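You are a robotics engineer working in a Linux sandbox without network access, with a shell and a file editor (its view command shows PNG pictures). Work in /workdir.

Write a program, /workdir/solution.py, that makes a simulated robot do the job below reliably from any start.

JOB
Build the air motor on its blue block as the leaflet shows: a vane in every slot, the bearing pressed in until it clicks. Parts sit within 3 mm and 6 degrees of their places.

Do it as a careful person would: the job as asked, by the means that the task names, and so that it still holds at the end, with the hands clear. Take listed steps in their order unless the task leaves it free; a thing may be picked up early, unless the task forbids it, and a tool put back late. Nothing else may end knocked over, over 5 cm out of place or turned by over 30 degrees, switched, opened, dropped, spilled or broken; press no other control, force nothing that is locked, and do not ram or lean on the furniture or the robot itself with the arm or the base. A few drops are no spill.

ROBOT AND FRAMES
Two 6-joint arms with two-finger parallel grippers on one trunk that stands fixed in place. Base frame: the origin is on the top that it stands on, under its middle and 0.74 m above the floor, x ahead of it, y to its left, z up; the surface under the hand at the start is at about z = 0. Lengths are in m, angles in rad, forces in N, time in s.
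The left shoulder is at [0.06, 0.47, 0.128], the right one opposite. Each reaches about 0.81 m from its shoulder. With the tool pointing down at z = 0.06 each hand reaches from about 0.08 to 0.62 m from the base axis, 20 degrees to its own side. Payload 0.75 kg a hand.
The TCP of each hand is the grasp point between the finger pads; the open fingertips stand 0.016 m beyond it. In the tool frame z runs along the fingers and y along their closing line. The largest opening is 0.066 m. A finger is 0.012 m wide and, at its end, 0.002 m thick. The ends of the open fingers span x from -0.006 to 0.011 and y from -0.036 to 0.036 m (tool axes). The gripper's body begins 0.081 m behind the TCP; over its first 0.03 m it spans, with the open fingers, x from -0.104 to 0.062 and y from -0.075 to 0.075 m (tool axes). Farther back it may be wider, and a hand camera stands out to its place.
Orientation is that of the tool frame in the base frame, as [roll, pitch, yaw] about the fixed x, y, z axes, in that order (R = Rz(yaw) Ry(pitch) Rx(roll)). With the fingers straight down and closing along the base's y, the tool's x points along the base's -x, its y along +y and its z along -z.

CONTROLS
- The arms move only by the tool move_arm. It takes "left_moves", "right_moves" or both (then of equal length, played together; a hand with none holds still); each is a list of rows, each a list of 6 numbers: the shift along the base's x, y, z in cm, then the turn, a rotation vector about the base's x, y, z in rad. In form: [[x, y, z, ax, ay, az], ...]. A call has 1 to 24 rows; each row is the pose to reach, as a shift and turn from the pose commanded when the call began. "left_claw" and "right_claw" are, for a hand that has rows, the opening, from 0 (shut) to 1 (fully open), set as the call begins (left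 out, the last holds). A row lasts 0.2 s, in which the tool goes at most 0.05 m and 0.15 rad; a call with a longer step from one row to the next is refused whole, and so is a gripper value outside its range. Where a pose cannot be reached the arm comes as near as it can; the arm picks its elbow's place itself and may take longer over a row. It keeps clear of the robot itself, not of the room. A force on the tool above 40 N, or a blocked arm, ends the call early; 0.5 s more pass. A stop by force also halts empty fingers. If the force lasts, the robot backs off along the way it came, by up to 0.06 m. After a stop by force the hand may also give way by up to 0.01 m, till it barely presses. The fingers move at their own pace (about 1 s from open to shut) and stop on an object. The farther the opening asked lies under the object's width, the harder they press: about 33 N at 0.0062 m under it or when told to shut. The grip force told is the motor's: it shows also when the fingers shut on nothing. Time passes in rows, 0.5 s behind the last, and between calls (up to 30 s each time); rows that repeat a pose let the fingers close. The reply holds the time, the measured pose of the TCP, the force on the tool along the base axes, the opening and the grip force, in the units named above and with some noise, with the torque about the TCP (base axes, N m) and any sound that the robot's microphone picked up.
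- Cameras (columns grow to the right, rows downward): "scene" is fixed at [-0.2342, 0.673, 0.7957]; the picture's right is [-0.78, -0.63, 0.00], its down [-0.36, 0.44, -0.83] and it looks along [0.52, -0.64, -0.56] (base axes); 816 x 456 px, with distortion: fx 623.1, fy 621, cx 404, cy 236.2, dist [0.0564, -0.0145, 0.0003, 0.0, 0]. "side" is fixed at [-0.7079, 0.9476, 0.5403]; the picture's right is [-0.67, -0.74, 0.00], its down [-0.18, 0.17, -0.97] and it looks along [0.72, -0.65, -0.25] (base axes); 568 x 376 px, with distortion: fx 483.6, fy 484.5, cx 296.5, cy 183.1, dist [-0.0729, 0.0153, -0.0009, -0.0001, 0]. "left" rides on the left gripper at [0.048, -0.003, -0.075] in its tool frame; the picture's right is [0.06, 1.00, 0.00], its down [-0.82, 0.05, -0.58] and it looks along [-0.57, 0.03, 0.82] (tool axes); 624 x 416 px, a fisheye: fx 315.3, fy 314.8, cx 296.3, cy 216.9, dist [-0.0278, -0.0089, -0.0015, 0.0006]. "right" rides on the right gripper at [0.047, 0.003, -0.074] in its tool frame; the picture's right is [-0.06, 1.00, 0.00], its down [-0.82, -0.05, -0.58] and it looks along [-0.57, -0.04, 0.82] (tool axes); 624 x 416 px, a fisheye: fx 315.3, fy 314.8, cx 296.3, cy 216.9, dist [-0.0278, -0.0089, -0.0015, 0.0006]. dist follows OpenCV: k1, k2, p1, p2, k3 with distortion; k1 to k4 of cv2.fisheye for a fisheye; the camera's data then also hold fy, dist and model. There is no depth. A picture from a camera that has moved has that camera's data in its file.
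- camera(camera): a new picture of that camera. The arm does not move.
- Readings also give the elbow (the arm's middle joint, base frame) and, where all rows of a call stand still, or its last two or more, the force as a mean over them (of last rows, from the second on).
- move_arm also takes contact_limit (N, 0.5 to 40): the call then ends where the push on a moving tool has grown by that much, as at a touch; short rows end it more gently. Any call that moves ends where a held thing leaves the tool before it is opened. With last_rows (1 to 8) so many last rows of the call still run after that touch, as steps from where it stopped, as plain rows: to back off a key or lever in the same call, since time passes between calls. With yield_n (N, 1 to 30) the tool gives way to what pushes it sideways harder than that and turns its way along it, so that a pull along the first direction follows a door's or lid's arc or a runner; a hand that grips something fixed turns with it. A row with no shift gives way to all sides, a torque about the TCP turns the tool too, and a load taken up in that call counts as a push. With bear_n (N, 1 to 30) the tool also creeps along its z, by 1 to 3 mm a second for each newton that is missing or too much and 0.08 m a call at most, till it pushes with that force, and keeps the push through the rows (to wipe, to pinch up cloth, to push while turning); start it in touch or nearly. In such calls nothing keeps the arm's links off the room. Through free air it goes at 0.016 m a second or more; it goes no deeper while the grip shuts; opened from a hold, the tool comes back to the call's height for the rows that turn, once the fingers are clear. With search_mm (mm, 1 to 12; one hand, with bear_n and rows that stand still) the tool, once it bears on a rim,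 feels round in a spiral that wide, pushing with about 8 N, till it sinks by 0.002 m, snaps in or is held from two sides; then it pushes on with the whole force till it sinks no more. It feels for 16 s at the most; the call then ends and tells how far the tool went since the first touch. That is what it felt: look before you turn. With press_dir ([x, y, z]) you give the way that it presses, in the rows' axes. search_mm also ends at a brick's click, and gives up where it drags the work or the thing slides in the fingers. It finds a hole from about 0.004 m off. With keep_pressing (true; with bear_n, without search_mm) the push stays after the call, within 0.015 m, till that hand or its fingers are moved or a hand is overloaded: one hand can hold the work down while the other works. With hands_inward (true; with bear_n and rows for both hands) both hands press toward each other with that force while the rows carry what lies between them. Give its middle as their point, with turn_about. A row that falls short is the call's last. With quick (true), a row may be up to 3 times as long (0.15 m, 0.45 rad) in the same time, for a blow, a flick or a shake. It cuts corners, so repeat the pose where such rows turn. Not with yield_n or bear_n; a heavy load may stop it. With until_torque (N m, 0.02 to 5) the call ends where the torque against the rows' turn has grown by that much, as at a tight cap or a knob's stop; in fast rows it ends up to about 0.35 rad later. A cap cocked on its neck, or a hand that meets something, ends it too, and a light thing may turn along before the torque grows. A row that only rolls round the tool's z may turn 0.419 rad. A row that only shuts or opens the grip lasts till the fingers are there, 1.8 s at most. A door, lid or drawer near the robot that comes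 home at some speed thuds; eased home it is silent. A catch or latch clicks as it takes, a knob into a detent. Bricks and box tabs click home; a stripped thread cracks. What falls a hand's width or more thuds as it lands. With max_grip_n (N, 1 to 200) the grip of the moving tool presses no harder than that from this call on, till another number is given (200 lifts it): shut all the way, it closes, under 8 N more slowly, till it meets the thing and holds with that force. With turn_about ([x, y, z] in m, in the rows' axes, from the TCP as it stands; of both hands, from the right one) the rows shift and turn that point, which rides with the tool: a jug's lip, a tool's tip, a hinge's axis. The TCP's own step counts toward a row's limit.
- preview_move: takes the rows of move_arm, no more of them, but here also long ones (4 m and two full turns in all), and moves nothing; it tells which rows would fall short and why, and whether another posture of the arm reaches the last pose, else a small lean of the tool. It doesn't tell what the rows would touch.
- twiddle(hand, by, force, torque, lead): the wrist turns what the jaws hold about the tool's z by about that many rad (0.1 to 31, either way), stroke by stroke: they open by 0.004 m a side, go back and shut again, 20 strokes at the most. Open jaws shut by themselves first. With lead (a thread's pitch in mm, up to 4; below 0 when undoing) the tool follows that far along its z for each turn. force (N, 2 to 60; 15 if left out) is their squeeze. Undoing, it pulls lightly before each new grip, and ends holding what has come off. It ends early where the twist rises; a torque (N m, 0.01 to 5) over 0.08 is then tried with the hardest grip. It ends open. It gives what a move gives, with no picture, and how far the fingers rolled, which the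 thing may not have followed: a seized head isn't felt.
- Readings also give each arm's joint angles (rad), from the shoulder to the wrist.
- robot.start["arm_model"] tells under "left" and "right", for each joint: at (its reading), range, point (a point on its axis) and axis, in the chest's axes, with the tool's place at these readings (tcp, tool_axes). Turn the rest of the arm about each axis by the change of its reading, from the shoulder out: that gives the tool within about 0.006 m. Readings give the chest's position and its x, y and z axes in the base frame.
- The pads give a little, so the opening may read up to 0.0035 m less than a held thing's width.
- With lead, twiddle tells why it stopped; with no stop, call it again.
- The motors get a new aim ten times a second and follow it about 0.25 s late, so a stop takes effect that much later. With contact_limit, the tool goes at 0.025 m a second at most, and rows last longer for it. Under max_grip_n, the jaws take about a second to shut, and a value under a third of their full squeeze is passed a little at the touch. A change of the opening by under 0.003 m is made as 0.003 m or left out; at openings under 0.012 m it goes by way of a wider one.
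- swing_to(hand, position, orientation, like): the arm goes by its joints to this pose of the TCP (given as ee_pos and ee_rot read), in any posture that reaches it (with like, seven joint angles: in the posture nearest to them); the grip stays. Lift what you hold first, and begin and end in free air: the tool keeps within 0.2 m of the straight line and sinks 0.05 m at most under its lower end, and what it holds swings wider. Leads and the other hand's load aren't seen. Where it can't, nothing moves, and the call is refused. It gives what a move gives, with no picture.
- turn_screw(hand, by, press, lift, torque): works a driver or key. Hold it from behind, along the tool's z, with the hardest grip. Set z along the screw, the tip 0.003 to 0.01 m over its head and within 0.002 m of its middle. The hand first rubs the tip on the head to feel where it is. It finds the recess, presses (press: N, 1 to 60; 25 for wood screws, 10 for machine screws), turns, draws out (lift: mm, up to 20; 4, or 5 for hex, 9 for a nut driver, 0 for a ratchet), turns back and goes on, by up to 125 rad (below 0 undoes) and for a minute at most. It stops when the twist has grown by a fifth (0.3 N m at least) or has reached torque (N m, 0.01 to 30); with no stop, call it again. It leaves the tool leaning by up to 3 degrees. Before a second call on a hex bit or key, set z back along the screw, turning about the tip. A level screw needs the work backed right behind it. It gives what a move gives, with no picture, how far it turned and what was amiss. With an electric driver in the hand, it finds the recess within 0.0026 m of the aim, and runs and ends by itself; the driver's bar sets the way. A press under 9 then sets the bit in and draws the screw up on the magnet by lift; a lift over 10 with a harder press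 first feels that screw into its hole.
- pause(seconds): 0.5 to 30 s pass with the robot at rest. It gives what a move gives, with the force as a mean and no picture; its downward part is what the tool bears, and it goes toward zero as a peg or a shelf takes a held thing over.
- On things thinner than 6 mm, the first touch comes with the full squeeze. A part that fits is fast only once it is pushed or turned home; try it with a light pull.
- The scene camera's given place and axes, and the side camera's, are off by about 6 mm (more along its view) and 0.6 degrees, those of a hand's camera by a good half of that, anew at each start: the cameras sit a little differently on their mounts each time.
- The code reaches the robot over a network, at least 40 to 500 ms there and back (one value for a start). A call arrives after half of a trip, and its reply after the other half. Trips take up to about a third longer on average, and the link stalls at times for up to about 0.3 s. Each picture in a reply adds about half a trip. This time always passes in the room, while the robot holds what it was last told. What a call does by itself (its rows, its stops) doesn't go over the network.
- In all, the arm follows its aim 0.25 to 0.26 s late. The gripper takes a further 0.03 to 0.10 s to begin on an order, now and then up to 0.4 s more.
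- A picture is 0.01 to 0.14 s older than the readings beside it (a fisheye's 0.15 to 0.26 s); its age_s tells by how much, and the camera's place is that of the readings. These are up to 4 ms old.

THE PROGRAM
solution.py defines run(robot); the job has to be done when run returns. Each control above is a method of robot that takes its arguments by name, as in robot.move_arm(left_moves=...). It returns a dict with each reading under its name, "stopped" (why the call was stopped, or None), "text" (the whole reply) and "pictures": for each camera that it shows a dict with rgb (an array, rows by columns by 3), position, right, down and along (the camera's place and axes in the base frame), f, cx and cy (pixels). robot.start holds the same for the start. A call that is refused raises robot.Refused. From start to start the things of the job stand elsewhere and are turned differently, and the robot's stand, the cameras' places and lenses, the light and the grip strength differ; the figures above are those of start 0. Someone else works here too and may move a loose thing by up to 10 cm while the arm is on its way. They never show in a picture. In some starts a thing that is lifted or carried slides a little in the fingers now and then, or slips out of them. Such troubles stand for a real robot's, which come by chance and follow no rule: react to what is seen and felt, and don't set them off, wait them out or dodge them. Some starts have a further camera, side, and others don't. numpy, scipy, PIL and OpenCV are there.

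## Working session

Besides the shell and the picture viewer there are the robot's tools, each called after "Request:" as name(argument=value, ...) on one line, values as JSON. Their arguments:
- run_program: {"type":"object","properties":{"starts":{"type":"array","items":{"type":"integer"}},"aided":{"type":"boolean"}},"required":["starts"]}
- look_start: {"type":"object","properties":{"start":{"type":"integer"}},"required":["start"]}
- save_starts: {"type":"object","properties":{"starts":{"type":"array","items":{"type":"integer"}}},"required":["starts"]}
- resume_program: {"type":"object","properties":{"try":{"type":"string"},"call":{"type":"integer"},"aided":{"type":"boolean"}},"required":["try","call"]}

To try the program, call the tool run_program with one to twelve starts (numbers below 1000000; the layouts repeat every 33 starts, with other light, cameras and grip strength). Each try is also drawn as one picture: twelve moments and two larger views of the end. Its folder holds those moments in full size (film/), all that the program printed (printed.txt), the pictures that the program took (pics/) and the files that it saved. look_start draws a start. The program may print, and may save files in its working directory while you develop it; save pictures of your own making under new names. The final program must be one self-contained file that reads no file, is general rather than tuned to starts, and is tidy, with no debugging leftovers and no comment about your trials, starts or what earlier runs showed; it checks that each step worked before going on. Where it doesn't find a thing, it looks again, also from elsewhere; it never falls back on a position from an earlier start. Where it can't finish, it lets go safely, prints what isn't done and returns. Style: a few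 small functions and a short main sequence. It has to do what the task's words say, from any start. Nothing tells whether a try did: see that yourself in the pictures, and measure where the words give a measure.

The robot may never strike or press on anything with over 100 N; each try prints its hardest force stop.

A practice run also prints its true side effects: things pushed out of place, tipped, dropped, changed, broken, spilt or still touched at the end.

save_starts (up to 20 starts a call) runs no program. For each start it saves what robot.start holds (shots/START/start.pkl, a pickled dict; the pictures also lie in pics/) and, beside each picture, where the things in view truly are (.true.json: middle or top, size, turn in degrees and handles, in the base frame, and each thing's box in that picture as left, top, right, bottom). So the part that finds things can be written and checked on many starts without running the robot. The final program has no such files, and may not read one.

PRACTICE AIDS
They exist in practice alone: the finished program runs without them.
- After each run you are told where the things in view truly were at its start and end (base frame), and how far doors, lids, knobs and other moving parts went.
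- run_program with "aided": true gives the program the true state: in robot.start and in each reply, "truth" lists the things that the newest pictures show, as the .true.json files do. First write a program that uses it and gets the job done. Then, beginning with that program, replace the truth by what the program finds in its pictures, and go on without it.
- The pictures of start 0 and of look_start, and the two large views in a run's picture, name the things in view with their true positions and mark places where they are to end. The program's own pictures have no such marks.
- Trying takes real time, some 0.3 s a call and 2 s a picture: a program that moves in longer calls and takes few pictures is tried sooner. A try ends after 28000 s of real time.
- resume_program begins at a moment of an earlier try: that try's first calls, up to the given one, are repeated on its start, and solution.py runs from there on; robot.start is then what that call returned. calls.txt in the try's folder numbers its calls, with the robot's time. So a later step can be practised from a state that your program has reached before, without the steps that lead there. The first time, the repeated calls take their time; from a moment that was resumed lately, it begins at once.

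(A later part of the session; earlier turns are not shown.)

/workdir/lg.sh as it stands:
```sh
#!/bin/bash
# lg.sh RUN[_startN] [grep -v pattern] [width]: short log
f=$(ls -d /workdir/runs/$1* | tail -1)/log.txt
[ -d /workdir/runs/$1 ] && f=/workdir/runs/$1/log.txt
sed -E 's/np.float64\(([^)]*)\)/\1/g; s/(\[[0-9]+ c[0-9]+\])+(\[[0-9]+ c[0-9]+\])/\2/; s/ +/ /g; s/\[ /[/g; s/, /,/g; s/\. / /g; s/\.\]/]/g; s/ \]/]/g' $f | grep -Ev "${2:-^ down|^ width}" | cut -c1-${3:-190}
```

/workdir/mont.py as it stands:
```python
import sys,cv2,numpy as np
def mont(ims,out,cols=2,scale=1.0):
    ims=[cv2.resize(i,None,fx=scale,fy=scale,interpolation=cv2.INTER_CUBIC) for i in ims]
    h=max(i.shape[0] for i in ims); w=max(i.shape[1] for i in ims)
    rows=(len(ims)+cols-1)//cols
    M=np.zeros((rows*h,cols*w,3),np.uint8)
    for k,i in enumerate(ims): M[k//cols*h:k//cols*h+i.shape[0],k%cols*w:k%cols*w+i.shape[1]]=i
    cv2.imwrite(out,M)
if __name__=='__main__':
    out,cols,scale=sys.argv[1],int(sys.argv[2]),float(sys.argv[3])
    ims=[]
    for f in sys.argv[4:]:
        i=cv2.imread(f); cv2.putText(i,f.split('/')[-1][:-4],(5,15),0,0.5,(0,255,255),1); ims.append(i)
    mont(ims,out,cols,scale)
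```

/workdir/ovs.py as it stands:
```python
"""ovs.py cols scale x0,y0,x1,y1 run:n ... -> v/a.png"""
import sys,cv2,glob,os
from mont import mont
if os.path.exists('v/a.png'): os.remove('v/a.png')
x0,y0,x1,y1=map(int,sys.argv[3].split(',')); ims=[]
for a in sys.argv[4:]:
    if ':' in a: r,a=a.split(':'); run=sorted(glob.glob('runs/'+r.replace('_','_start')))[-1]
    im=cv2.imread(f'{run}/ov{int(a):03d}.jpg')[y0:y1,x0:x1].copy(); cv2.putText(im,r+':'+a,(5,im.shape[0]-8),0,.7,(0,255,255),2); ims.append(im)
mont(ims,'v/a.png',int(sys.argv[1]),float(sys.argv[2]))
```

View /workdir/v/a.png

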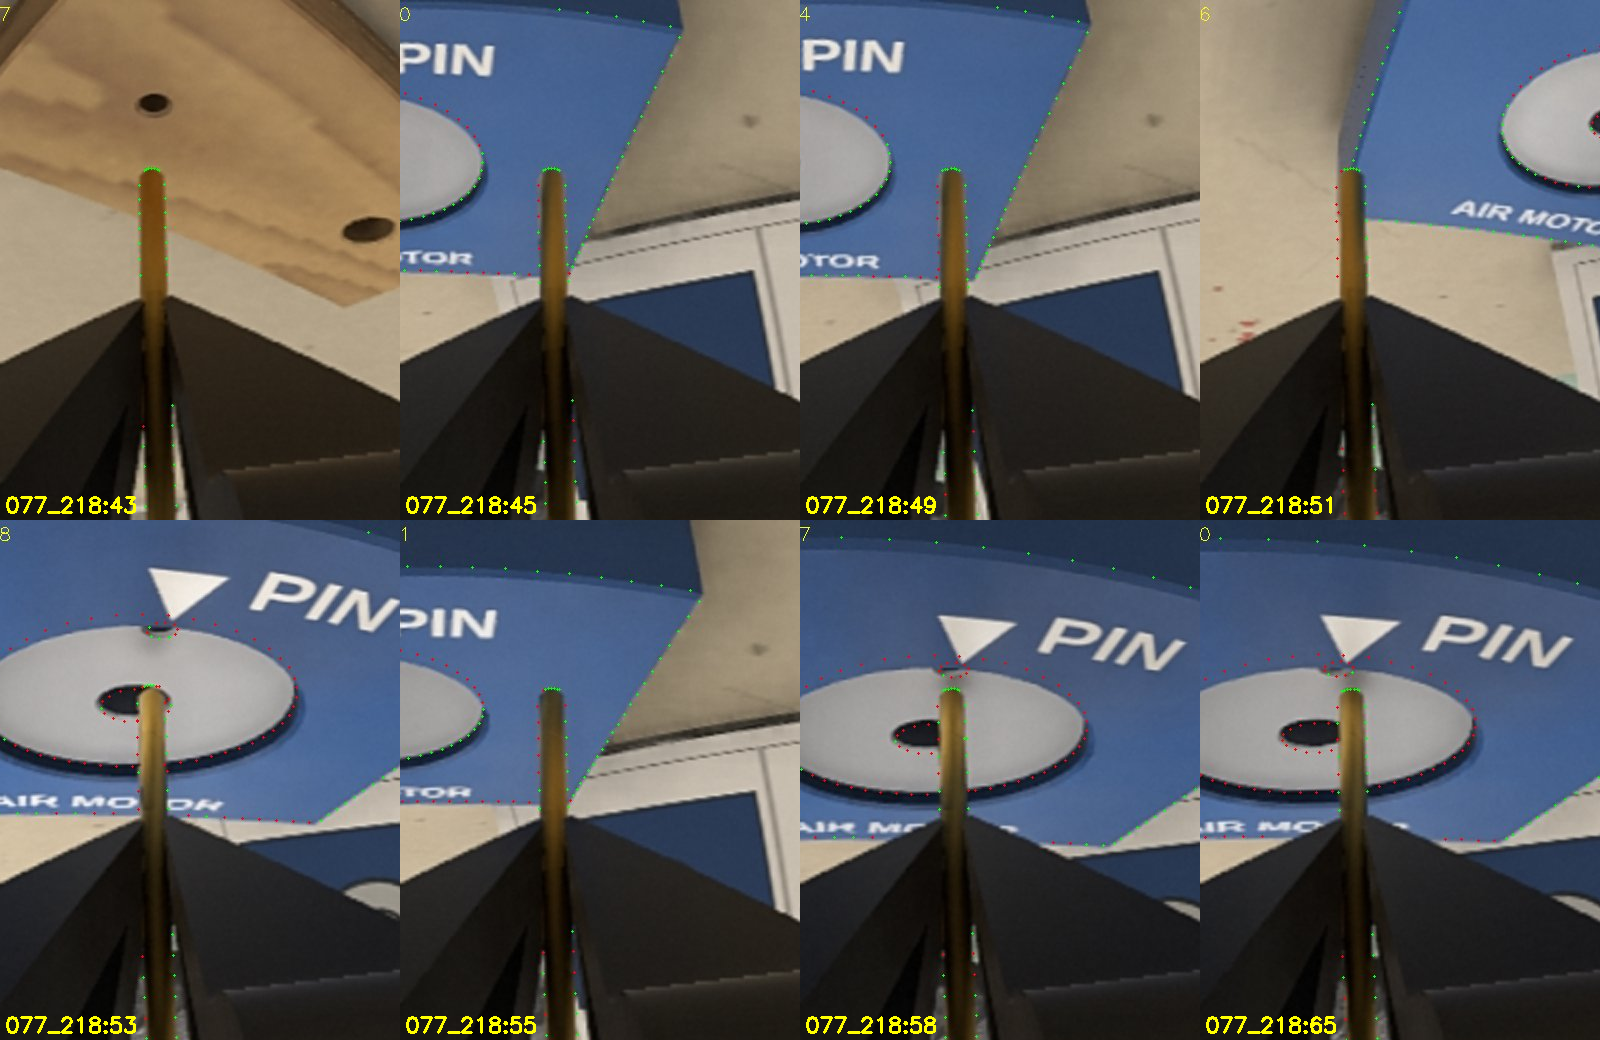

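```bash
cd /workdir && sed -n 45,130p src/b_pictures.py; sed -n 1,125p src/c_outlines.py
```

```text
    def edges(self, outline, reach):
        """The strongest fitting edge within reach pixels across each point of an outline in the camera's frame."""
        uv = self.pixels(outline[:, :3])
        along = self.pixels(outline[:, :3] + 1e-4 * outline[:, 3:6]) - uv
        along /= np.linalg.norm(along, axis=-1, keepdims=True) + 1e-12
        normal = along[:, ::-1] * [-1, 1]
        steps = np.arange(-reach - 2.5, reach + 2.51, 0.5)
        grid = uv[:, None] + steps[:, None] * normal[:, None]
        profile = sum(self.sample(self.rgb, grid + k * along[:, None]) for k in (-1, 0, 1)) / 3
        kernel = np.arange(-2, 2.1, 0.5)
        kernel = -kernel * np.exp(-kernel ** 2)
        fall = np.lib.stride_tricks.sliding_window_view(profile, 9, axis=1) @ (2 * kernel / np.abs(kernel).sum())
        free = self.sample(self.mask, grid[:, 4:-4]) > 0.99
        strength, steps = contrast(fall, outline[:, None, 6:]), steps[4:-4]
        a, b, c = strength[:, :-2], strength[:, 1:-1], strength[:, 2:]
        peaks = np.sqrt(np.maximum(b - 3, 0)) * (b >= a) * (b > c) * free[:, 1:-1]
        best = np.arange(len(uv)), np.argmax(peaks * np.exp(-0.5 * (steps[1:-1] / reach) ** 2), 1)
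        a, b, c = a[best], b[best], c[best]
        offset = steps[best[1] + 1] + 0.25 * np.clip((a - c) / np.minimum(a - 2 * b + c, -1e-6), -1, 1)
        return uv + offset[:, None] * normal, normal, free[:, len(steps) // 2], np.minimum(peaks[best] ** 2 / 15, 1)


def contrast(fall, colours):
    """How far a colour falls: along the given weights, or in any way where these are zero."""
    grey = fall.mean(-1)
    anyway = np.sqrt(grey ** 2 + 2 * np.sum((fall - grey[..., None]) ** 2, -1))
    return np.where(np.any(colours != 0, -1), np.sum(fall * colours, -1), anyway)


def in_sight(points, eye, drums):
    """Which points an eye sees past upright drums (radius, low, high in mm)."""
    ray, clear = eye - points, np.ones(len(points), bool)
    for radius, low, high in (np.reshape(drums, (-1, 3)) + [-0.4, 0.4, -0.4]) * MM:
        enters, leaves = np.clip(np.sort((np.array([[low], [high]]) - points[:, 2]) / (ray[:, 2] + 1e-12), 0), 0, 1)
        nearest = np.clip(-np.sum(points[:, :2] * ray[:, :2], 1) / (np.sum(ray[:, :2] ** 2, 1) + 1e-12), enters, leaves)
        clear &= (enters == leaves) | (np.linalg.norm(points[:, :2] + nearest[:, None] * ray[:, :2], axis=1) > radius)
    return clear


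def visible_outlines(things, frames):
    """Each thing's outline in its own frame, without what the others hide of it."""
    outlines = []
    for thing, frame in zip(things, frames):
        outline = thing.outline(inverse(frame)[:3, 3] / MM)
        for other, back in zip(things, map(inverse, frames)):
            if other is not thing:
                points = apply(back @ frame, outline[:, :3])
                outline = outline[(points[:, 2] > other.deck * MM) & in_sight(points, back[:3, 3], other.drums)]
        outlines.append(outline)
    return outlines


def adjust(picture, things, frames, cov, reaches):
    """Fits x, with prior covariance cov, so that the things' outlines at frames(x) lie on the picture's edges.

    Each outline may also look a little thicker or thinner than it is.
    Returns x, its covariance, and for each thing how many outline points are in view, how many fit,
    and how clearly its level edges show, which are the ones that tell of a slide in the fingers.
    """
    n, count = len(cov), len(things)
    root, z = np.linalg.cholesky(cov) @ np.eye(n, n + count), np.zeros(n + count)
    for reach in reaches:
        outlines = visible_outlines(things, frames(root @ z))
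        owner = np.repeat(np.arange(count), [len(outline) for outline in outlines])
        found, normal, seen, strength = picture.edges(np.vstack(list(map(placed, frames(root @ z), outlines))), reach)

        def misses(y):
            points = np.vstack([apply(T, outline[:, :3]) for T, outline in zip(frames(root @ y), outlines)])
            return np.sum((picture.pixels(points) - found) * normal, 1) + 0.25 * y[n + owner]

        before = misses(z)
        J = np.stack([(misses(z + d) - before) / 1e-3 for d in 1e-3 * np.eye(len(z))], 1)
        step = np.zeros(len(z))
        for scale in reach / np.array([2, 3, 4, 4]):
            weight = (seen & (strength > 0)) / (1 + ((before + J @ step) / scale) ** 2) ** 2 / scale ** 2
            H = (J.T * weight) @ J + np.eye(len(z))
            step = -np.linalg.solve(H, (J.T * weight) @ before + z)
        z = z + step
    fits, level = seen & (strength > 0) & (np.abs(misses(z)) < 1), normal[:, 1] ** 2
    counts = [(int(seen[own].sum()), int(fits[own].sum()),
               (fits * strength)[own] @ level[own] / (seen[own] @ level[own] + 4))
              for own in owner == np.arange(count)[:, None]]
    return root @ z, root @ np.linalg.inv(H) @ root.T, counts


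# ---------------------------------------------------------------- outlines (sizes in mm)

ANY, BRIGHT = np.zeros(3), np.ones(3) / 3
BLUE, RED, BRASS, BROWN = np.array([[-1, 0, 1], [1, -0.5, -0.5], [0.6, 0, -1.2], [1, -1.4, 0]])
STEEL = np.array([0, 0, 1.0])
ROTOR_DRUMS = ((19.3, 12, 56), (6, 0, 82))
HOLDER_SLOTS = 36 * (np.arange(6) - 2.5)
VANE_PLACES = [flat(x * MM, 0, np.pi / 2, 0.006) for x in HOLDER_SLOTS]


def curve(points, tangents, colour):
    """Outline rows: point, tangent, and the colour that falls from the tangent's left to its right."""
    return np.hstack([points * MM, np.broadcast_to(tangents, points.shape), np.broadcast_to(colour, points.shape)])


def arc(middle, radius, colour, n, start=0.0, end=TURN):
    a = start + (end - start) * (np.arange(n) + 0.5) / n
    out = np.stack([np.cos(a), np.sin(a), 0 * a], 1)
    return curve(np.array(middle) + radius * out, np.cross([0, 0, 1], out), colour)


def line(a, b, colour, n):
    a, b = np.array(a, float), np.array(b, float)
    return curve(a + (b - a) * (np.arange(n)[:, None] + 0.5) / n, (b - a) / np.linalg.norm(b - a), colour)


def oblong(x, y, z, colour, spacing, fewest=1):
    corners = np.array([(x, -y, z), (x, y, z), (-x, y, z), (-x, -y, z), (x, -y, z)])
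    return np.vstack([line(a, b, colour, max(fewest, int(np.linalg.norm(b - a) / spacing)))
                      for a, b in zip(corners, corners[1:])])


def flanks(eye, radius, low, high, colour, n, foot=0):
    """The two lines where an eye sees the side of an upright round bar end, and foot points of its lower rim."""
    half = np.arccos(min(radius / (np.hypot(eye[0], eye[1]) + 1e-9), 1))
    ends = bearing_of(eye) + np.array([-half, half])
    (x0, x1), (y0, y1) = radius * np.cos(ends), radius * np.sin(ends)
    rows = np.vstack([line((x1, y1, low), (x1, y1, high), colour, n), line((x0, y0, high), (x0, y0, low), colour, n),
                      arc((0, 0, low), radius, colour, foot, *ends)])
    return rows if half > 0.3 else rows[:0]


def box_rim(eye, half, colour, spacing):
    """The rim of a box that stands on the origin, as an eye sees it."""
    half, middle = np.array(half), np.array([0, 0, half[2]])
    faces = np.vstack([np.eye(3), -np.eye(3)])
    facing = faces @ (eye - middle) > np.tile(half, 2)
    rows = []
    for front in faces[facing]:
        for back in faces[~facing]:
            along, centre = np.cross(front, back) * half, middle + (front + back) * half
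            if along.any():
                rows.append(line(centre - along, centre + along, colour, max(int(2 * np.abs(along).max() / spacing), 6)))
    return np.vstack(rows)


def placed(T, outline):
    return np.hstack([apply(T, outline[:, :3]), outline[:, 3:6] @ T[:3, :3].T, outline[:, 6:]])


def block_outline(eye):
    return np.vstack([oblong(60, 55, 34, BLUE, 5), arc((0, 0, 31.55), 28.66, [1, 0, 0], 50),
                      arc((0, 0, 31.55), 6.3, -BRIGHT, 16), arc((0, 24.7, 31.55), 2.17, -BRIGHT, 10)])


def pin_hole(z):
    """Both rims of the chamfer; either may show more clearly."""
    return np.vstack([arc((0, 24.7, z), radius, -BRIGHT, 9) for radius in (2.22, 2.85)])


def cylinder_outline(eye):
    bottom = arc((0, -2.95, 0), 23.4, ANY, 30)
    through = np.linalg.norm(bottom[:, :2] / MM * (1 - 45 / eye[2]) + eye[:2] * 45 / eye[2] - [0, -2.95], axis=1) < 22
    return np.vstack([arc((0, 0, 45), 28.9, ANY, 50), arc((0, -2.95, 45), 23.7, ANY, 30), bottom[through],
                      pin_hole(45), flanks(eye, 29, 0, 45, ANY, 8, 16)])


def rotor_face(rim):
    sector = np.vstack([line((8.7, 2.2, 56), (18.4, 2.2, 56), BRIGHT, 4), line((18.4, -2.2, 56), (8.7, -2.2, 56), BRIGHT, 4),
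                        arc((0, 0, 56), 19.35, rim, 5, 0.2, TURN / 6 - 0.2)])
    return np.vstack([placed(spin(k * TURN / 6), sector) for k in range(6)])


def rotor_outline(eye):
    outline = np.vstack([rotor_face(ANY), arc((0, 0, 83), 4.9, ANY, 14), flanks(eye, 6, 59, 80, ANY, 6),
                         flanks(eye, 19.6, 12.3, 55, ANY, 6, 20)])
    return outline[in_sight(outline[:, :3], eye * MM, ROTOR_DRUMS)]


def lying_rotor_outline(eye):
    near = bearing_of(eye)
    outline = np.vstack([flanks(eye, 19.8, 14, 54, ANY, 7), flanks(eye, 6, 60, 81, ANY, 9),
                         *[arc((0, 0, z), radius, ANY, n, near - 1.3, near + 1.3)
                           for z, radius, n in ((12.3, 19.7, 15), (55.8, 19.7, 15), (82.7, 5.2, 6))]])
    return outline[in_sight(outline[:, :3], eye * MM, ROTOR_DRUMS)]


def lying_rotor_pattern():
    shaft = placed(flat(0.028, 0, 0), oblong(13.5, 5.5, 22, BLUE, 2.5))
    body = placed(flat(-0.0075, 0, 0), oblong(22, 17, 30, BLUE, 4))
    return [shaft[shaft[:, 0] > 0.015], body[(body[:, 0] < 0.014) | (np.abs(body[:, 1]) > 0.007)]]


def lying_cylinder_outline(eye):
    near = bearing_of(eye)
    ends = [arc((0, 0, z), 28.9, ANY, 24, near - 1.35, near + 1.35) for z in (0, 45) if (eye[2] - z) * (z - 1) < 0]
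    faces = [arc((0, 0, z), 28.9, ANY, 24, near + 1.45, near + TURN - 1.45) for z in (0, 45) if (eye[2] - z) * (z - 1) >= 0]
    return np.vstack([flanks(eye, 29, 1, 44, ANY, 16), *ends, *faces])


def plate_outline(eye):
    return np.vstack([arc((0, 0, 11.6), 28.9, ANY, 50), arc((0, 0, 11.6), 14.5, -BRIGHT, 30),
                      arc((0, 0, 6.1), 6.47, ANY, 14), pin_hole(12), flanks(eye, 29, 0.5, 11, ANY, 1, 18)])


def bearing_outline(eye):
    return np.vstack([arc((0, 0, 8), 11.5, RED, 36), arc((0, 0, 8), 8.23, -RED, 26), arc((0, 0, 8), 6.42, ANY, 16)])


def pin_outline(eye):
    near, far = bearing_of(eye), bearing_of(-eye)
    return np.vstack([arc((0, 0, 0.2), 1.6, ANY, 7, near - 1, near + 1), flanks(eye, 2, 1, 20, ANY, 7),
                      arc((0, 0, 68), 1.6, BRASS, 7, far - 1, far + 1), flanks(eye, 2, 21, 67, BRASS, 17)])
```

```bash
cd /workdir && sed -n '/^LYING/,$p' src/c_outlines.py
```

```text
LYING = np.array([1, 1, 0.1, 1, 1, 20]) * MM
SLIDING = np.array([1.2, 0.3, 2.5, 15, 70, 25]) * MM
STANDING = np.array([0.4, 0.4, 0.3, 30, 30, 0]) * MM


class Thing:
    """Something seen by its outline. Its pose counts from its parent: the table (None), a hand or another thing.

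    drums are its solid round parts (radius, low, high), and deck hides what sticks in it below that height.
    pattern holds the level edges to search for, at the given turns and step.
    mark is a hole (middle, radius) that tells how it is turned, among the multiples of an angle.
    size is a part's width between the fingers, its height, the height at which it is held and the opening to take it with.
    fallen lists how it may lie other than upright.
    """

    play = LYING

    def __init__(self, name, outline, drums=(), deck=-np.inf, pattern=(), turns=(0,), step=0.002, mark=None,
                 size=(0, 0, 0, 0)):
        self.name, self.outline, self.drums, self.deck = name, outline, drums, deck
        self.pattern, self.turns, self.step, self.mark, self.fallen = pattern, turns, step, mark, []
        self.width, self.height, self.hold, self.opening = np.array(size) * MM
        self.sides = ROUND_SIDES if drums else FLAT_SIDES
        self.put(None, None, np.zeros(6))

    def put(self, parent, at, spread):
        self.parent, self.at, self.cov = parent, at, np.diag(np.square(spread) + 1e-12)
        self.seen, self.fitting, self.clarity, self.found = 0, 0, 0, False
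        return self

    def doubt(self, share):
        self.cov = self.cov + np.diag(np.square(share * (SLIDING if self.held else self.play)))

    def shifted(self, x):
        """Held things slide and turn about the fingertips, others about their own origin."""
        change = pose(x[:3], x[3:])
        return TIPS @ change @ inverse(TIPS) @ self.at if self.held else self.at @ change

    @property
    def held(self):
        return isinstance(self.parent, Arm)

    @property
    def lying(self):
        return self.parent in self.fallen

    @property
    def base(self):
        """The thing that stands on the table and carries this one."""
        return self.parent.base if isinstance(self.parent, Thing) else self

    @property
    def known(self):
        return self.base.at is not None

    @property
    def pose(self):
        return self.at if self.parent is None else self.parent.pose @ self.at

    @property
    def points(self):
        rims = [arc((0, 0, z), radius, ANY, 16) for radius, low, high in self.drums for z in (high, (low + high) / 2)]
        return apply(self.pose, np.vstack([self.outline(np.array([200, 100, 300])), *rims])[:, :3])

    @property
    def share(self):
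        return self.fitting / (self.seen + 4)


class Fallen(Thing):
    """The look of a part that has tipped over by an angle, with its foot at a place. Its flat pattern tips with it."""

    def __init__(self, name, outline, foot, angle, pattern):
        self.laid = pose(np.array(foot) * MM, (0, angle, 0))
        if angle < np.pi / 2:
            self.play, pattern = np.array([2, 2, 5, 1, 100, 100]) * MM, [placed(self.laid, np.vstack(pattern))]
            pattern[0][:, 2] = pattern[0][:, 2].round(2)
        super().__init__(name, partial(self.tipped, outline), pattern=pattern, turns=np.arange(0, TURN, 0.15))

    def tipped(self, outline, eye):
        return placed(self.laid, outline(apply(inverse(self.laid), eye * MM) / MM))


class Bench:
    """The two arms and what is known of the things on the table."""

    def __init__(self, robot):
        self.robot, self.arms = robot, [Arm(robot, side, self) for side in ('right', 'left')]
        self.leaflet = Thing('leaflet', leaflet_outline, turns=np.arange(-2.1, -1, 0.04))
        self.block = Thing('block', block_outline, deck=33, turns=np.arange(0, np.pi, 0.06), step=0.003,
                           pattern=[oblong(60, 55, 34, BLUE, 8), arc((0, 0, 32), 29, -BLUE, 30)],
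                           mark=((0, 24.7, 31.5), 2.2, np.pi / 2), size=(120, 34, 0, 0))
        self.holder = Thing('vane holder', vane_holder_outline, deck=19, turns=np.arange(0, np.pi, 0.04), step=0.003,
                            pattern=[oblong(112, 23, 18, -BLUE, 8, 12)], size=(46, 18, 11, 60))
        self.stand = Thing('pin stand', pin_stand_outline, deck=20, turns=np.arange(0, np.pi, 0.06), step=0.003,
                           pattern=[oblong(65, 32, 19, -BLUE, 7)], mark=((-30, 0, 19), 6.4, np.pi))
        self.cylinder = Thing('cylinder', cylinder_outline, [(29, 0, 45)], turns=np.arange(8) * TURN / 8, pattern=[
            arc((0, 0, 45), 29, -BRIGHT, 30), arc((0, 0, 0), 29, -BRIGHT, 30), arc((0, 0, 45), 29, BLUE, 24),
            arc((0, -3, 45), 23.5, -BLUE, 24)], mark=((0, 24.7, 45), 2.2, 0.01), size=(58, 45, 30, 66))
        self.plate = Thing('front plate', plate_outline, [(28.7, 0, 12)], step=0.0015, pattern=[
            arc((0, 0, 12), 29, BLUE, 40), arc((0, 0, 12), 29, BRIGHT, 30), arc((0, 0, 6), 6.5, -BRIGHT, 12)],
            mark=((0, 24.7, 12), 2.2, 0.01), size=(57.5, 12, 6.5, 66))
        self.rotor = Thing('rotor', rotor_outline, ROTOR_DRUMS, turns=np.arange(8) * TURN / 48, step=0.0015,
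                           pattern=[rotor_face(STEEL), arc((0, 0, 56), 19.5, BLUE, 24)], size=(12, 83, 70, 34))
        self.rotor.fallen = [Fallen('lying rotor', lying_rotor_outline, (-41.5, 0, 20), np.pi / 2, lying_rotor_pattern())]
        self.cylinder.fallen = [Fallen('lying cylinder', lying_cylinder_outline, (-22.5, 0, 29), np.pi / 2, [
            oblong(x, y, 29, -BRIGHT, 5) for x, y in ((23, 29), (27, 32))])]
        self.plate.fallen = [Fallen('leaning plate', plate_outline, (0, 0, z), angle, [
            arc((0, 0, 12), 29, BRIGHT, 30), arc((0, 0, 12), 14.5, -BRIGHT, 14), arc((0, 0, 6), 6.5, -BRIGHT, 14)])
            for z, angle in ((54, 0.8), (18, 0.7), (10, 0.35))]
        self.bearing = Thing('bearing', bearing_outline, [(13.8, 0, 8)], step=0.0012, size=(28, 8, 6, 46),
                             pattern=[arc((0, 0, 8), 11.8, RED, 30), arc((0, 0, 8), 7.8, -RED, 20)])
        self.loose = [self.block, self.holder, self.stand, self.cylinder, self.plate, self.rotor, self.bearing]
        self.pin = Thing('pin', pin_outline, [(2, 0, 68)], size=(4, 68, 27, 24))
        self.pin.put(self.stand, pose((0.038, 0, 0.005)), STANDING * 1.5)
        self.vanes = [Thing('vane', vane_outline, size=(3, 44, 36, 20)) for _ in HOLDER_SLOTS]
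        for vane, place in zip(self.vanes, VANE_PLACES):
            vane.put(self.holder, place, STANDING + LYING * [0.4, 0.4, 0, 0, 0, 2])
        self.things, self.stack = [self.leaflet, *self.loose, self.pin, *self.vanes], [self.block]
        self.movable = [self.holder, self.cylinder, self.plate, self.bearing]

    @property
    def carried(self):
        return [thing for thing in self.things if thing.held]

    def nearest(self, point):
        """The arm that carries something, or else the one nearest to a point."""
        return min([part.parent for part in self.carried] or self.arms, key=lambda arm: np.linalg.norm(arm.shoulder - point))

    def obstacles(self, but=None):
        """Points on the robot's trunk and on the known things that are not in a hand, but for one and what it bears."""
        return np.vstack([TRUNK, *[thing.points for thing in self.things
                                   if thing.known and not thing.held and but not in (thing, thing.base)]])
```

```bash
cd /workdir && python ovs.py 1 1 0,0,1248,480 077_218:45 58
```

```text
(no output)
```

View /workdir/v/a.png

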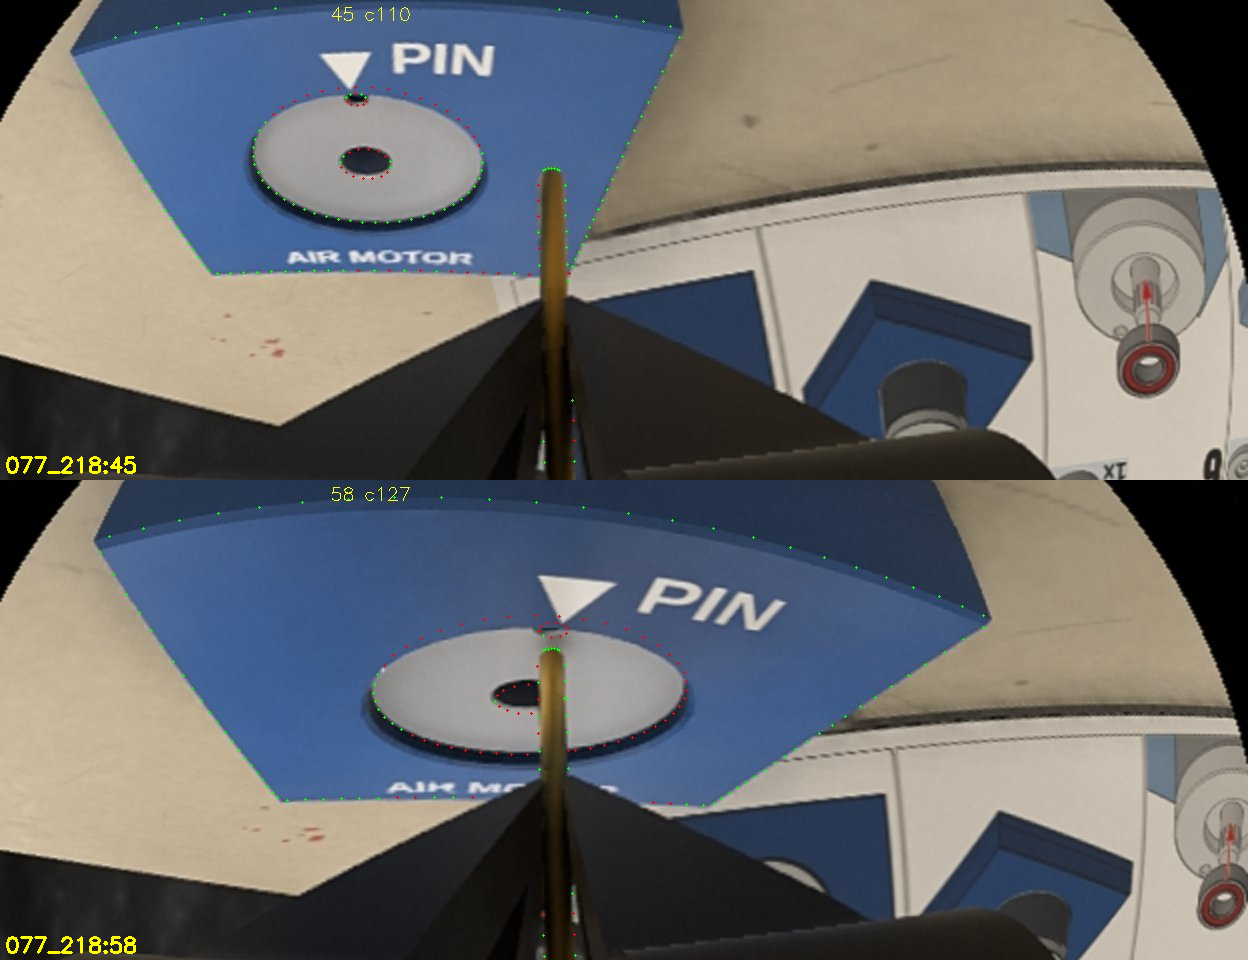

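```bash
cd /workdir && grep -h "plan pin" runs/07[27]_*/log.txt | awk '{print $6}' | tr '\n' ' '; echo; for r in runs/07[27]_*; do echo -n "${r#runs/} "; ./lg.sh ${r#runs/} xxx 200 | sed -n '/STEP set_pin/,/STEP set_cyl/p' | grep -E 'plan pin|peek pin' | sed -E 's/.*lean ([0-9.-]+).*/L\1/; s/^(\[([0-9]+) c[0-9]+\])? peek pin [0-9]+ [0-9]+ \[([^ ]+) ([^ ]+) ([^ ]+) ([^ ]+) .*true (\[[^]]*\]).*/dz\5 \7/' | head -6 | tr '\n' ' '; echo; done; for s in 219 225 220; do ./lg.sh 077_start$s xxx 100 | sed -n '/STEP set_pin/,/STEP set_cyl/p' | grep -m2 'guesses pin \[' ; done
```

```text
0.15 0.0 0.75 0.15 0.45 0.3 0.45 0.0 0.45 0.45 0.15 0.0 0.15 0.3 0.3 0.45 0.15 0.3 0.45 0.0 0.15 0.0 0.3 0.3 0.75 0.6 0.0 0.15 0.0 0.15 0.15 0.75 0.15 0.3 0.3 0.15 0.3 0.15 0.0 0.15 0.15 0.15 0.0 0.3 0.0 
072_start199 L0.15 dz0.39 [2 -0 -1] dz0.02 [1 1 -2] dz-0 [2 -1 -1] 
072_start200 L0.75 dz-0.9 [-0 -0 -1] dz-0.38 [-0 -1 -1] 
072_start211 L0.45 dz0.04 [-3 3 -1] 
072_start212 L0.45 dz-0.12 [-3 -1 -0] 
072_start213 L0.45 dz0.15 [9 6 -0] 
072_start214 L0.15 dz-0.1 [-1 2 0] dz-0.52 [-1 2 -0] 
072_start215 L0.15 dz-0.04 [3 6 -1] 
072_start216 L0.3 dz0.07 [4 3 0] 
072_start217 L0.15 dz0.03 [-0 -1 -1] 
072_start47 L0.45 dz-0.01 [-3 1 -1] 
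072_start49 L0.15 dz0.01 [-1 0 -1] 
072_start58 L0.3 dz-0.02 [-2 2 -1] 
077_start218 L0.75 dz2.45 [0 -5 -4] dz-1.23 [-2 -3 -2] dz2.83 [1 -5 -7] dz2.47 [4 -6 -7] dz-2.32 [2 -5 -6] 
077_start219 L0.6 dz-0.14 [-2 -0 -1] dz0 [-1 -0 -1] 
077_start220 L0.15 dz0.03 [2 -2 -0] 
077_start221 L0.15 dz0.03 [-2 3 -2] 
077_start222 L0.75 dz-0.07 [4 3 -2] 
077_start223 L0.3 dz0.06 [-3 4 -1] 
077_start224 
077_start225 L0.15 dz0.17 [2 -1 -1] dz-0.04 [1 -0 -1] dz-0.02 [2 -0 -1] 
077_start226 L0.15 dz0.05 [-1 1 -1] 
077_start227 L0.15 dz0.01 [11 -9 -1] 
077_start228 L0.15 dz0.04 [3 1 0] 
077_start229 L0.3 dz-0.13 [5 -4 -1] 
[42 c107] guesses pin [0.79,0.7,0.08,-0.09,0.68,0.7,0.28,0.22]
[43 c110] guesses pin [0.84,0.76,-0.08,0.02,0.75,0.75,0.33,0.37]
[42 c110] guesses pin [0.66,0.57,0.38,-0.11,0.56,0.57,-0.01,-0.06]
[43 c113] guesses pin [0.66,0.6,0.38,0.04,0.19,0.6,0.32,-0.03]
[42 c111] guesses pin [0.8,0.71,0.7,0.15,0.6,0.72,0.16,-0.13]
[43 c114] guesses pin [0.82,0.73,0.73,-0.13,0.73,0.74,-0.17,-0.07]
```

```bash
cd /workdir && python ovs.py 6 1 450,60,680,832 077_218:43 45 077_219:43 077_223:43 077_220:43 077_222:43
```

```text
(no output)
```

View /workdir/v/a.png

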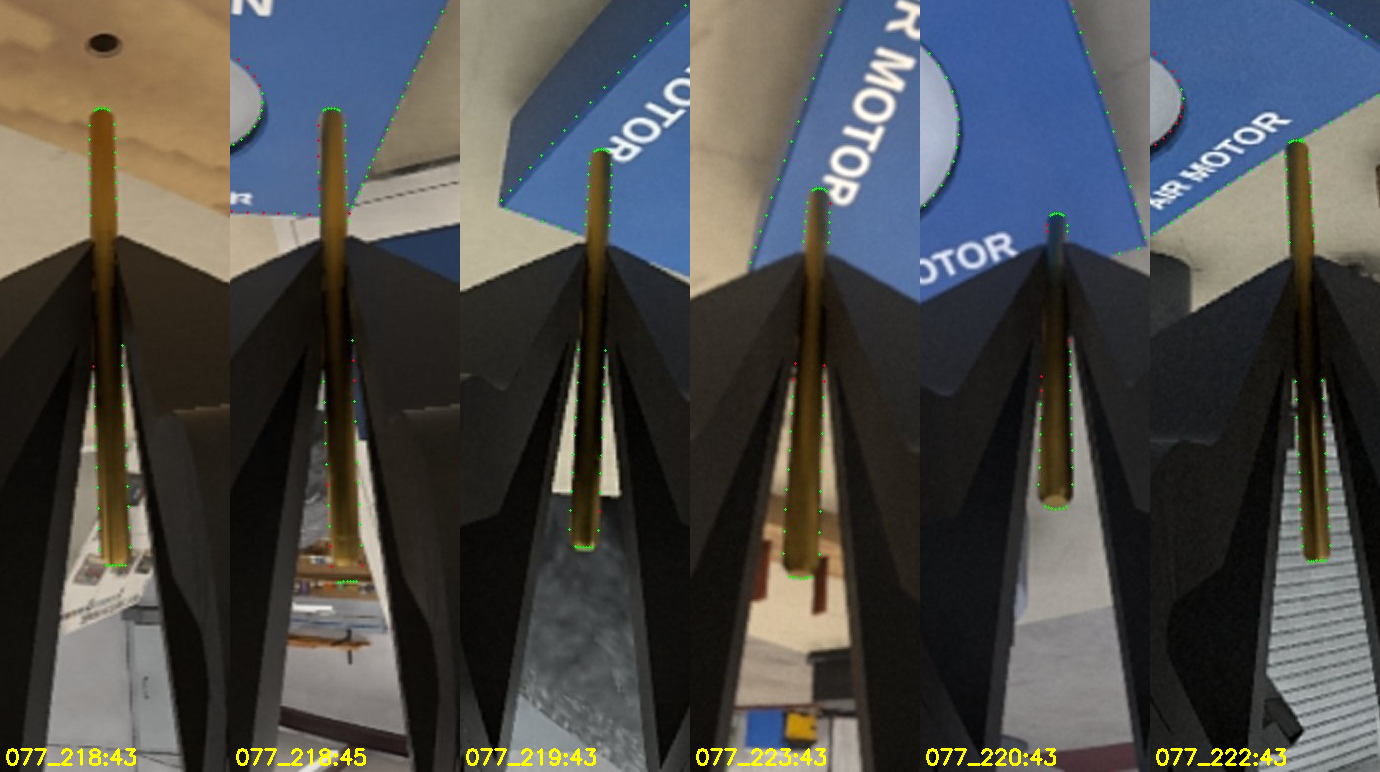

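```bash
cd /workdir && ./lg.sh 077_start223 'guesses|^ down|^ width' 210 | sed -n '/STEP press_pin/,/STEP set_rotor/p'; ./lg.sh 077_start223 xxx 400 | grep -oE "^(\[[0-9]+ c[0-9]+\])? ?(placed [a-z]+|rotor yaw)|'pin [^']*'" | tr '\n' ' ' | cut -c1-1500
```

```text
STEP press_pin
[100 c224] spot block True 92 86 [0.37 -1.45] true-off [3 -4] -1
plan pin right 1.9 lean 0.3 [1 0.46 1.36 0.23 1.09 -0.76] [1 0.46 1.36 0.23 1.09 -0.76]
[101 c230] settle cylinder [0.8 -0.7 11.7 7.2 15.4] [(67,58),(17,12),(77,57)]
[102 c232] settle cylinder [1.3 2.7 0.2 3.3 -5.9] [(65,57),(10,8),(68,41)]
[103 c234] settle cylinder [-1.6 0.7 0.1 0.8 -2.4] [(65,55),(17,13),(71,50)]
[104 c236] settle cylinder [0.2 -1.3 0.3 0.6 1.5] [(63,55),(17,13),(73,50)]
[105 c239] round [0.82 -1.2 1.01 2.09 2.48] [(63,55),(10,7),(71,45)]
[106 c241] push 0 [2.1 -0.65 7.69] [3.32 -2.71 -1.69] [-9.6,-14.4,-2.4] [1 -2 1 1 -0 -1] ['pin [0 24 55] 0/0']
[107 c243] push 2.5 [1.48 -0.94 6.11] [-3.5 -2.44 2.27] [-3.3,-7.0,2.6] [-1 -3 0 1 -1 -2] ['pin [0 24 55] 0/1']
[108 c245] push 2.5 [2.17 -1.22 2.63] [-2.41 -3.59 1.03] [3.8,3.4,5.1] [-2 -2 -1 -1 1 -3] ['pin [0 24 55] 0/1']
[109 c247] push 2.5 [2.36 -1.37 1.77] [-2.23 -4.82 -2.34] [5.0,2.7,7.6] [-4 -1 1 -4 -2 -6] ['pin [0 24 55] 0/1']
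[110 c249] push 2.5 [2.3 -1.3 1.69] [-2.1 -4.24 -3.7] [3.2,1.4,9.3] [-6 -1 2 -7 -3 -4] ['pin [0 24 55] 0/1']
[111 c251] push 5.0 [2.71 -1.02 0.93] [0.77 -3.95 -5.01] [7.3,4.4,12.3] [-8 -2 1 -11 -1 -2] ['pin [0 24 55] 0/1']
[112 c253] push 5.0 [2.92 -1.09 -0.66] [1.24 -5.26 -5.06] [10.7,8.5,14.0] [-10 -3 1 -13 -2 -1] ['pin [1 24 55] 0/2']
[113 c255] push 5.0 [2.71 -1.18 -0.64] [1.92 -5.78 -2.83] [3.5,-3.8,9.5] [-13 -4 3 -15 -6 -0] ['pin [1 24 55] 0/2']
[114 c257] eased [2.57 -1.17 -0.63] [1.18 -3.31 1.26] [-6.7,-12.8,-3.4] ['pin [1 24 55] 0/2']
[115 c259] eased [2.53 -0.91 -0.17] [1.9 0.93 -11.66] [-7.7,-16.3,-2.8] ['pin [1 24 55] 0/2']
 pressed pin -0.0006364824680257369 ['cyl [0 0 53] -2/0','pin [0 24 55] 0/1',[]]
CHECKPOINT s6 call 261
STEP set_rotor
'pin [0 25 61] 0/0' 'pin [0 25 60] 0/1' 'pin [0 25 58] 0/1' 'pin [0 25 58] 0/0' 'pin [0 25 58] 0/0' 'pin [0 25 58] 0/0' 'pin [0 24 56] 0/0' 'pin [0 25 56] 0/0' 'pin [0 25 55] 0/0' 'pin [0 25 55] 0/1' 'pin [0 25 55] 0/1' [59 c145] placed pin 'pin [0 25 55] 0/1' [99 c219] placed cylinder 'pin [0 24 55] 0/0' 'pin [0 24 55] 0/0' 'pin [0 24 55] 0/1' 'pin [0 24 55] 0/1' 'pin [0 24 55] 0/1' 'pin [0 24 55] 0/1' 'pin [0 24 55] 0/1' 'pin [1 24 55] 0/2' 'pin [1 24 55] 0/2' 'pin [1 24 55] 0/2' 'pin [1 24 55] 0/2' 'pin [0 24 55] 0/1' [138 c314] placed rotor 'pin [1 25 55] 0/1' [285 c661] placed front 'pin [0 24 55] 0/0' [300 c698] placed bearing 'pin [0 24 55] 0/0' 'pin [0 26 55] 0/1' 
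```

```bash
cd /workdir && for r in runs/07[27]_*; do echo -n "${r#runs/} "; ./lg.sh ${r#runs/} xxx 250 | sed -n '/STEP press_pin/,/STEP set_rot/p' | grep -E 'plan pin| round|eased|pressed' | sed -E "s/.*lean ([0-9.-]+).*/L\1/; s/.* round \[([^ ]+ [^ ]+ [^ ]+).*/r(\1)/; s/.*eased (\[[^]]*\]).*/e\1/; s/.*pressed pin ([^ ]{1,7}).*(pin \[[^]]*\]).*/h\1 \2/; s/.*pressed pin ([^ ]{1,7}).*/h\1/" | awk '/^e/{e=$0;next} /^h/{printf "%s ",e} {printf "%s ",$0}'; echo; done
```

```text
072_start199 L0.0 r(-0.11 0.06 0.61) e[0.26 -0.07 0.09] h-0.0008 pin [-1 25 48] 
072_start200 L0.15 r(-0.68 -0.48 -0.42) e[0.02 -0.09 0.74] h0.00085 pin [0 24 49] r(-1.95 -0.46 -0.29) e[-0.7 -0.54 0.73] h0.00068 pin [0 24 49] 
072_start211 L0.3 r(0.08 0.12 2.05) e[0.1 1.13 -0.02] h-0.0003 pin [-1 25 48] 
072_start212 L0.0 r(-0.16 -0.19 0.86) e[-0.69 0.41 -0.64] h-0.0007 pin [1 25 48] 
072_start213 L0.45 r(-2.42 0.39 -0.06) e[1.21 0.19 1.07] h-0.0006 pin [-1 25 48] 
072_start214 L0.0 r(0.73 1.02 0.61) e[0.6 -0.52 -0.15] h-0.0002 pin [0 25 48] 
072_start215 L0.3 r(1.11 -0.19 -1.43) e[1.11 -0.33 0.78] h0.00054 pin [0 24 49] 
072_start216 L0.45 r(1 -0.14 0.33) e[-0.02 0.09 -0.59] h-0.0005 pin [0 24 48] 
072_start217 L0.3 r(1.49 -0.16 -1.01) e[-0.11 0.91 -0.51] h-0.0006 pin [0 24 48] 
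072_start47 L0.0 r(-0.15 -0.89 1.62) e[-1.09 0.07 -1.01] h-0.0009 pin [0 24 48] 
072_start49 L0.0 r(-0.9 -0.75 0.1) e[1.24 0.3 -0.88] h-0.0008 pin [0 24 48] 
072_start58 L0.3 r(-0.07 -1.17 0.09) e[1.77 0.71 -0.53] h-0.0004 pin [0 25 48] 
077_start218 
077_start219 L0.0 r(0.42 0.17 -0.04) e[0.09 0.21 -0.85] h-0.0009 pin [0 24 48] 
077_start220 L0.0 r(0.13 -0.03 -0.21) e[0.63 1.06 0.74] h-0.0005 pin [0 24 48] 
077_start221 L0.15 r(0.83 -0.08 0.25) e[-0.1 0.42 0.97] h-9.0972 pin [-1 24 48] 
077_start222 L0.15 r(-1.39 -0.56 1.3) e[0.77 1.28 0.62] h-0.0006 pin [0 24 48] 
077_start223 L0.3 r(0.82 -1.2 1.01) e[2.53 -0.91 -0.17] h-0.0006 pin [0 24 55] 
077_start224 
077_start225 L0.3 r(1.14 0.93 0.64) e[-0.6 0.84 -0.11] h-6.9750 pin [-1 25 48] 
077_start226 L0.0 r(-0.08 -0.3 -0.11) e[-0.05 -0.12 0.04] h-0.0004 pin [0 25 48] 
077_start227 L0.15 r(0.55 0.83 -0.35) e[0.38 0.7 0.28] h0.00010 pin [0 24 49] 
077_start228 L0.0 r(-1.59 0.35 -0.31) e[0.02 -0.56 -0.72] h-0.0007 pin [0 24 48] 
077_start229 L0.0 r(0.63 1.8 0.11) e[0.63 0.8 -0.67] h-0.0005 pin [-1 25 48] 
```

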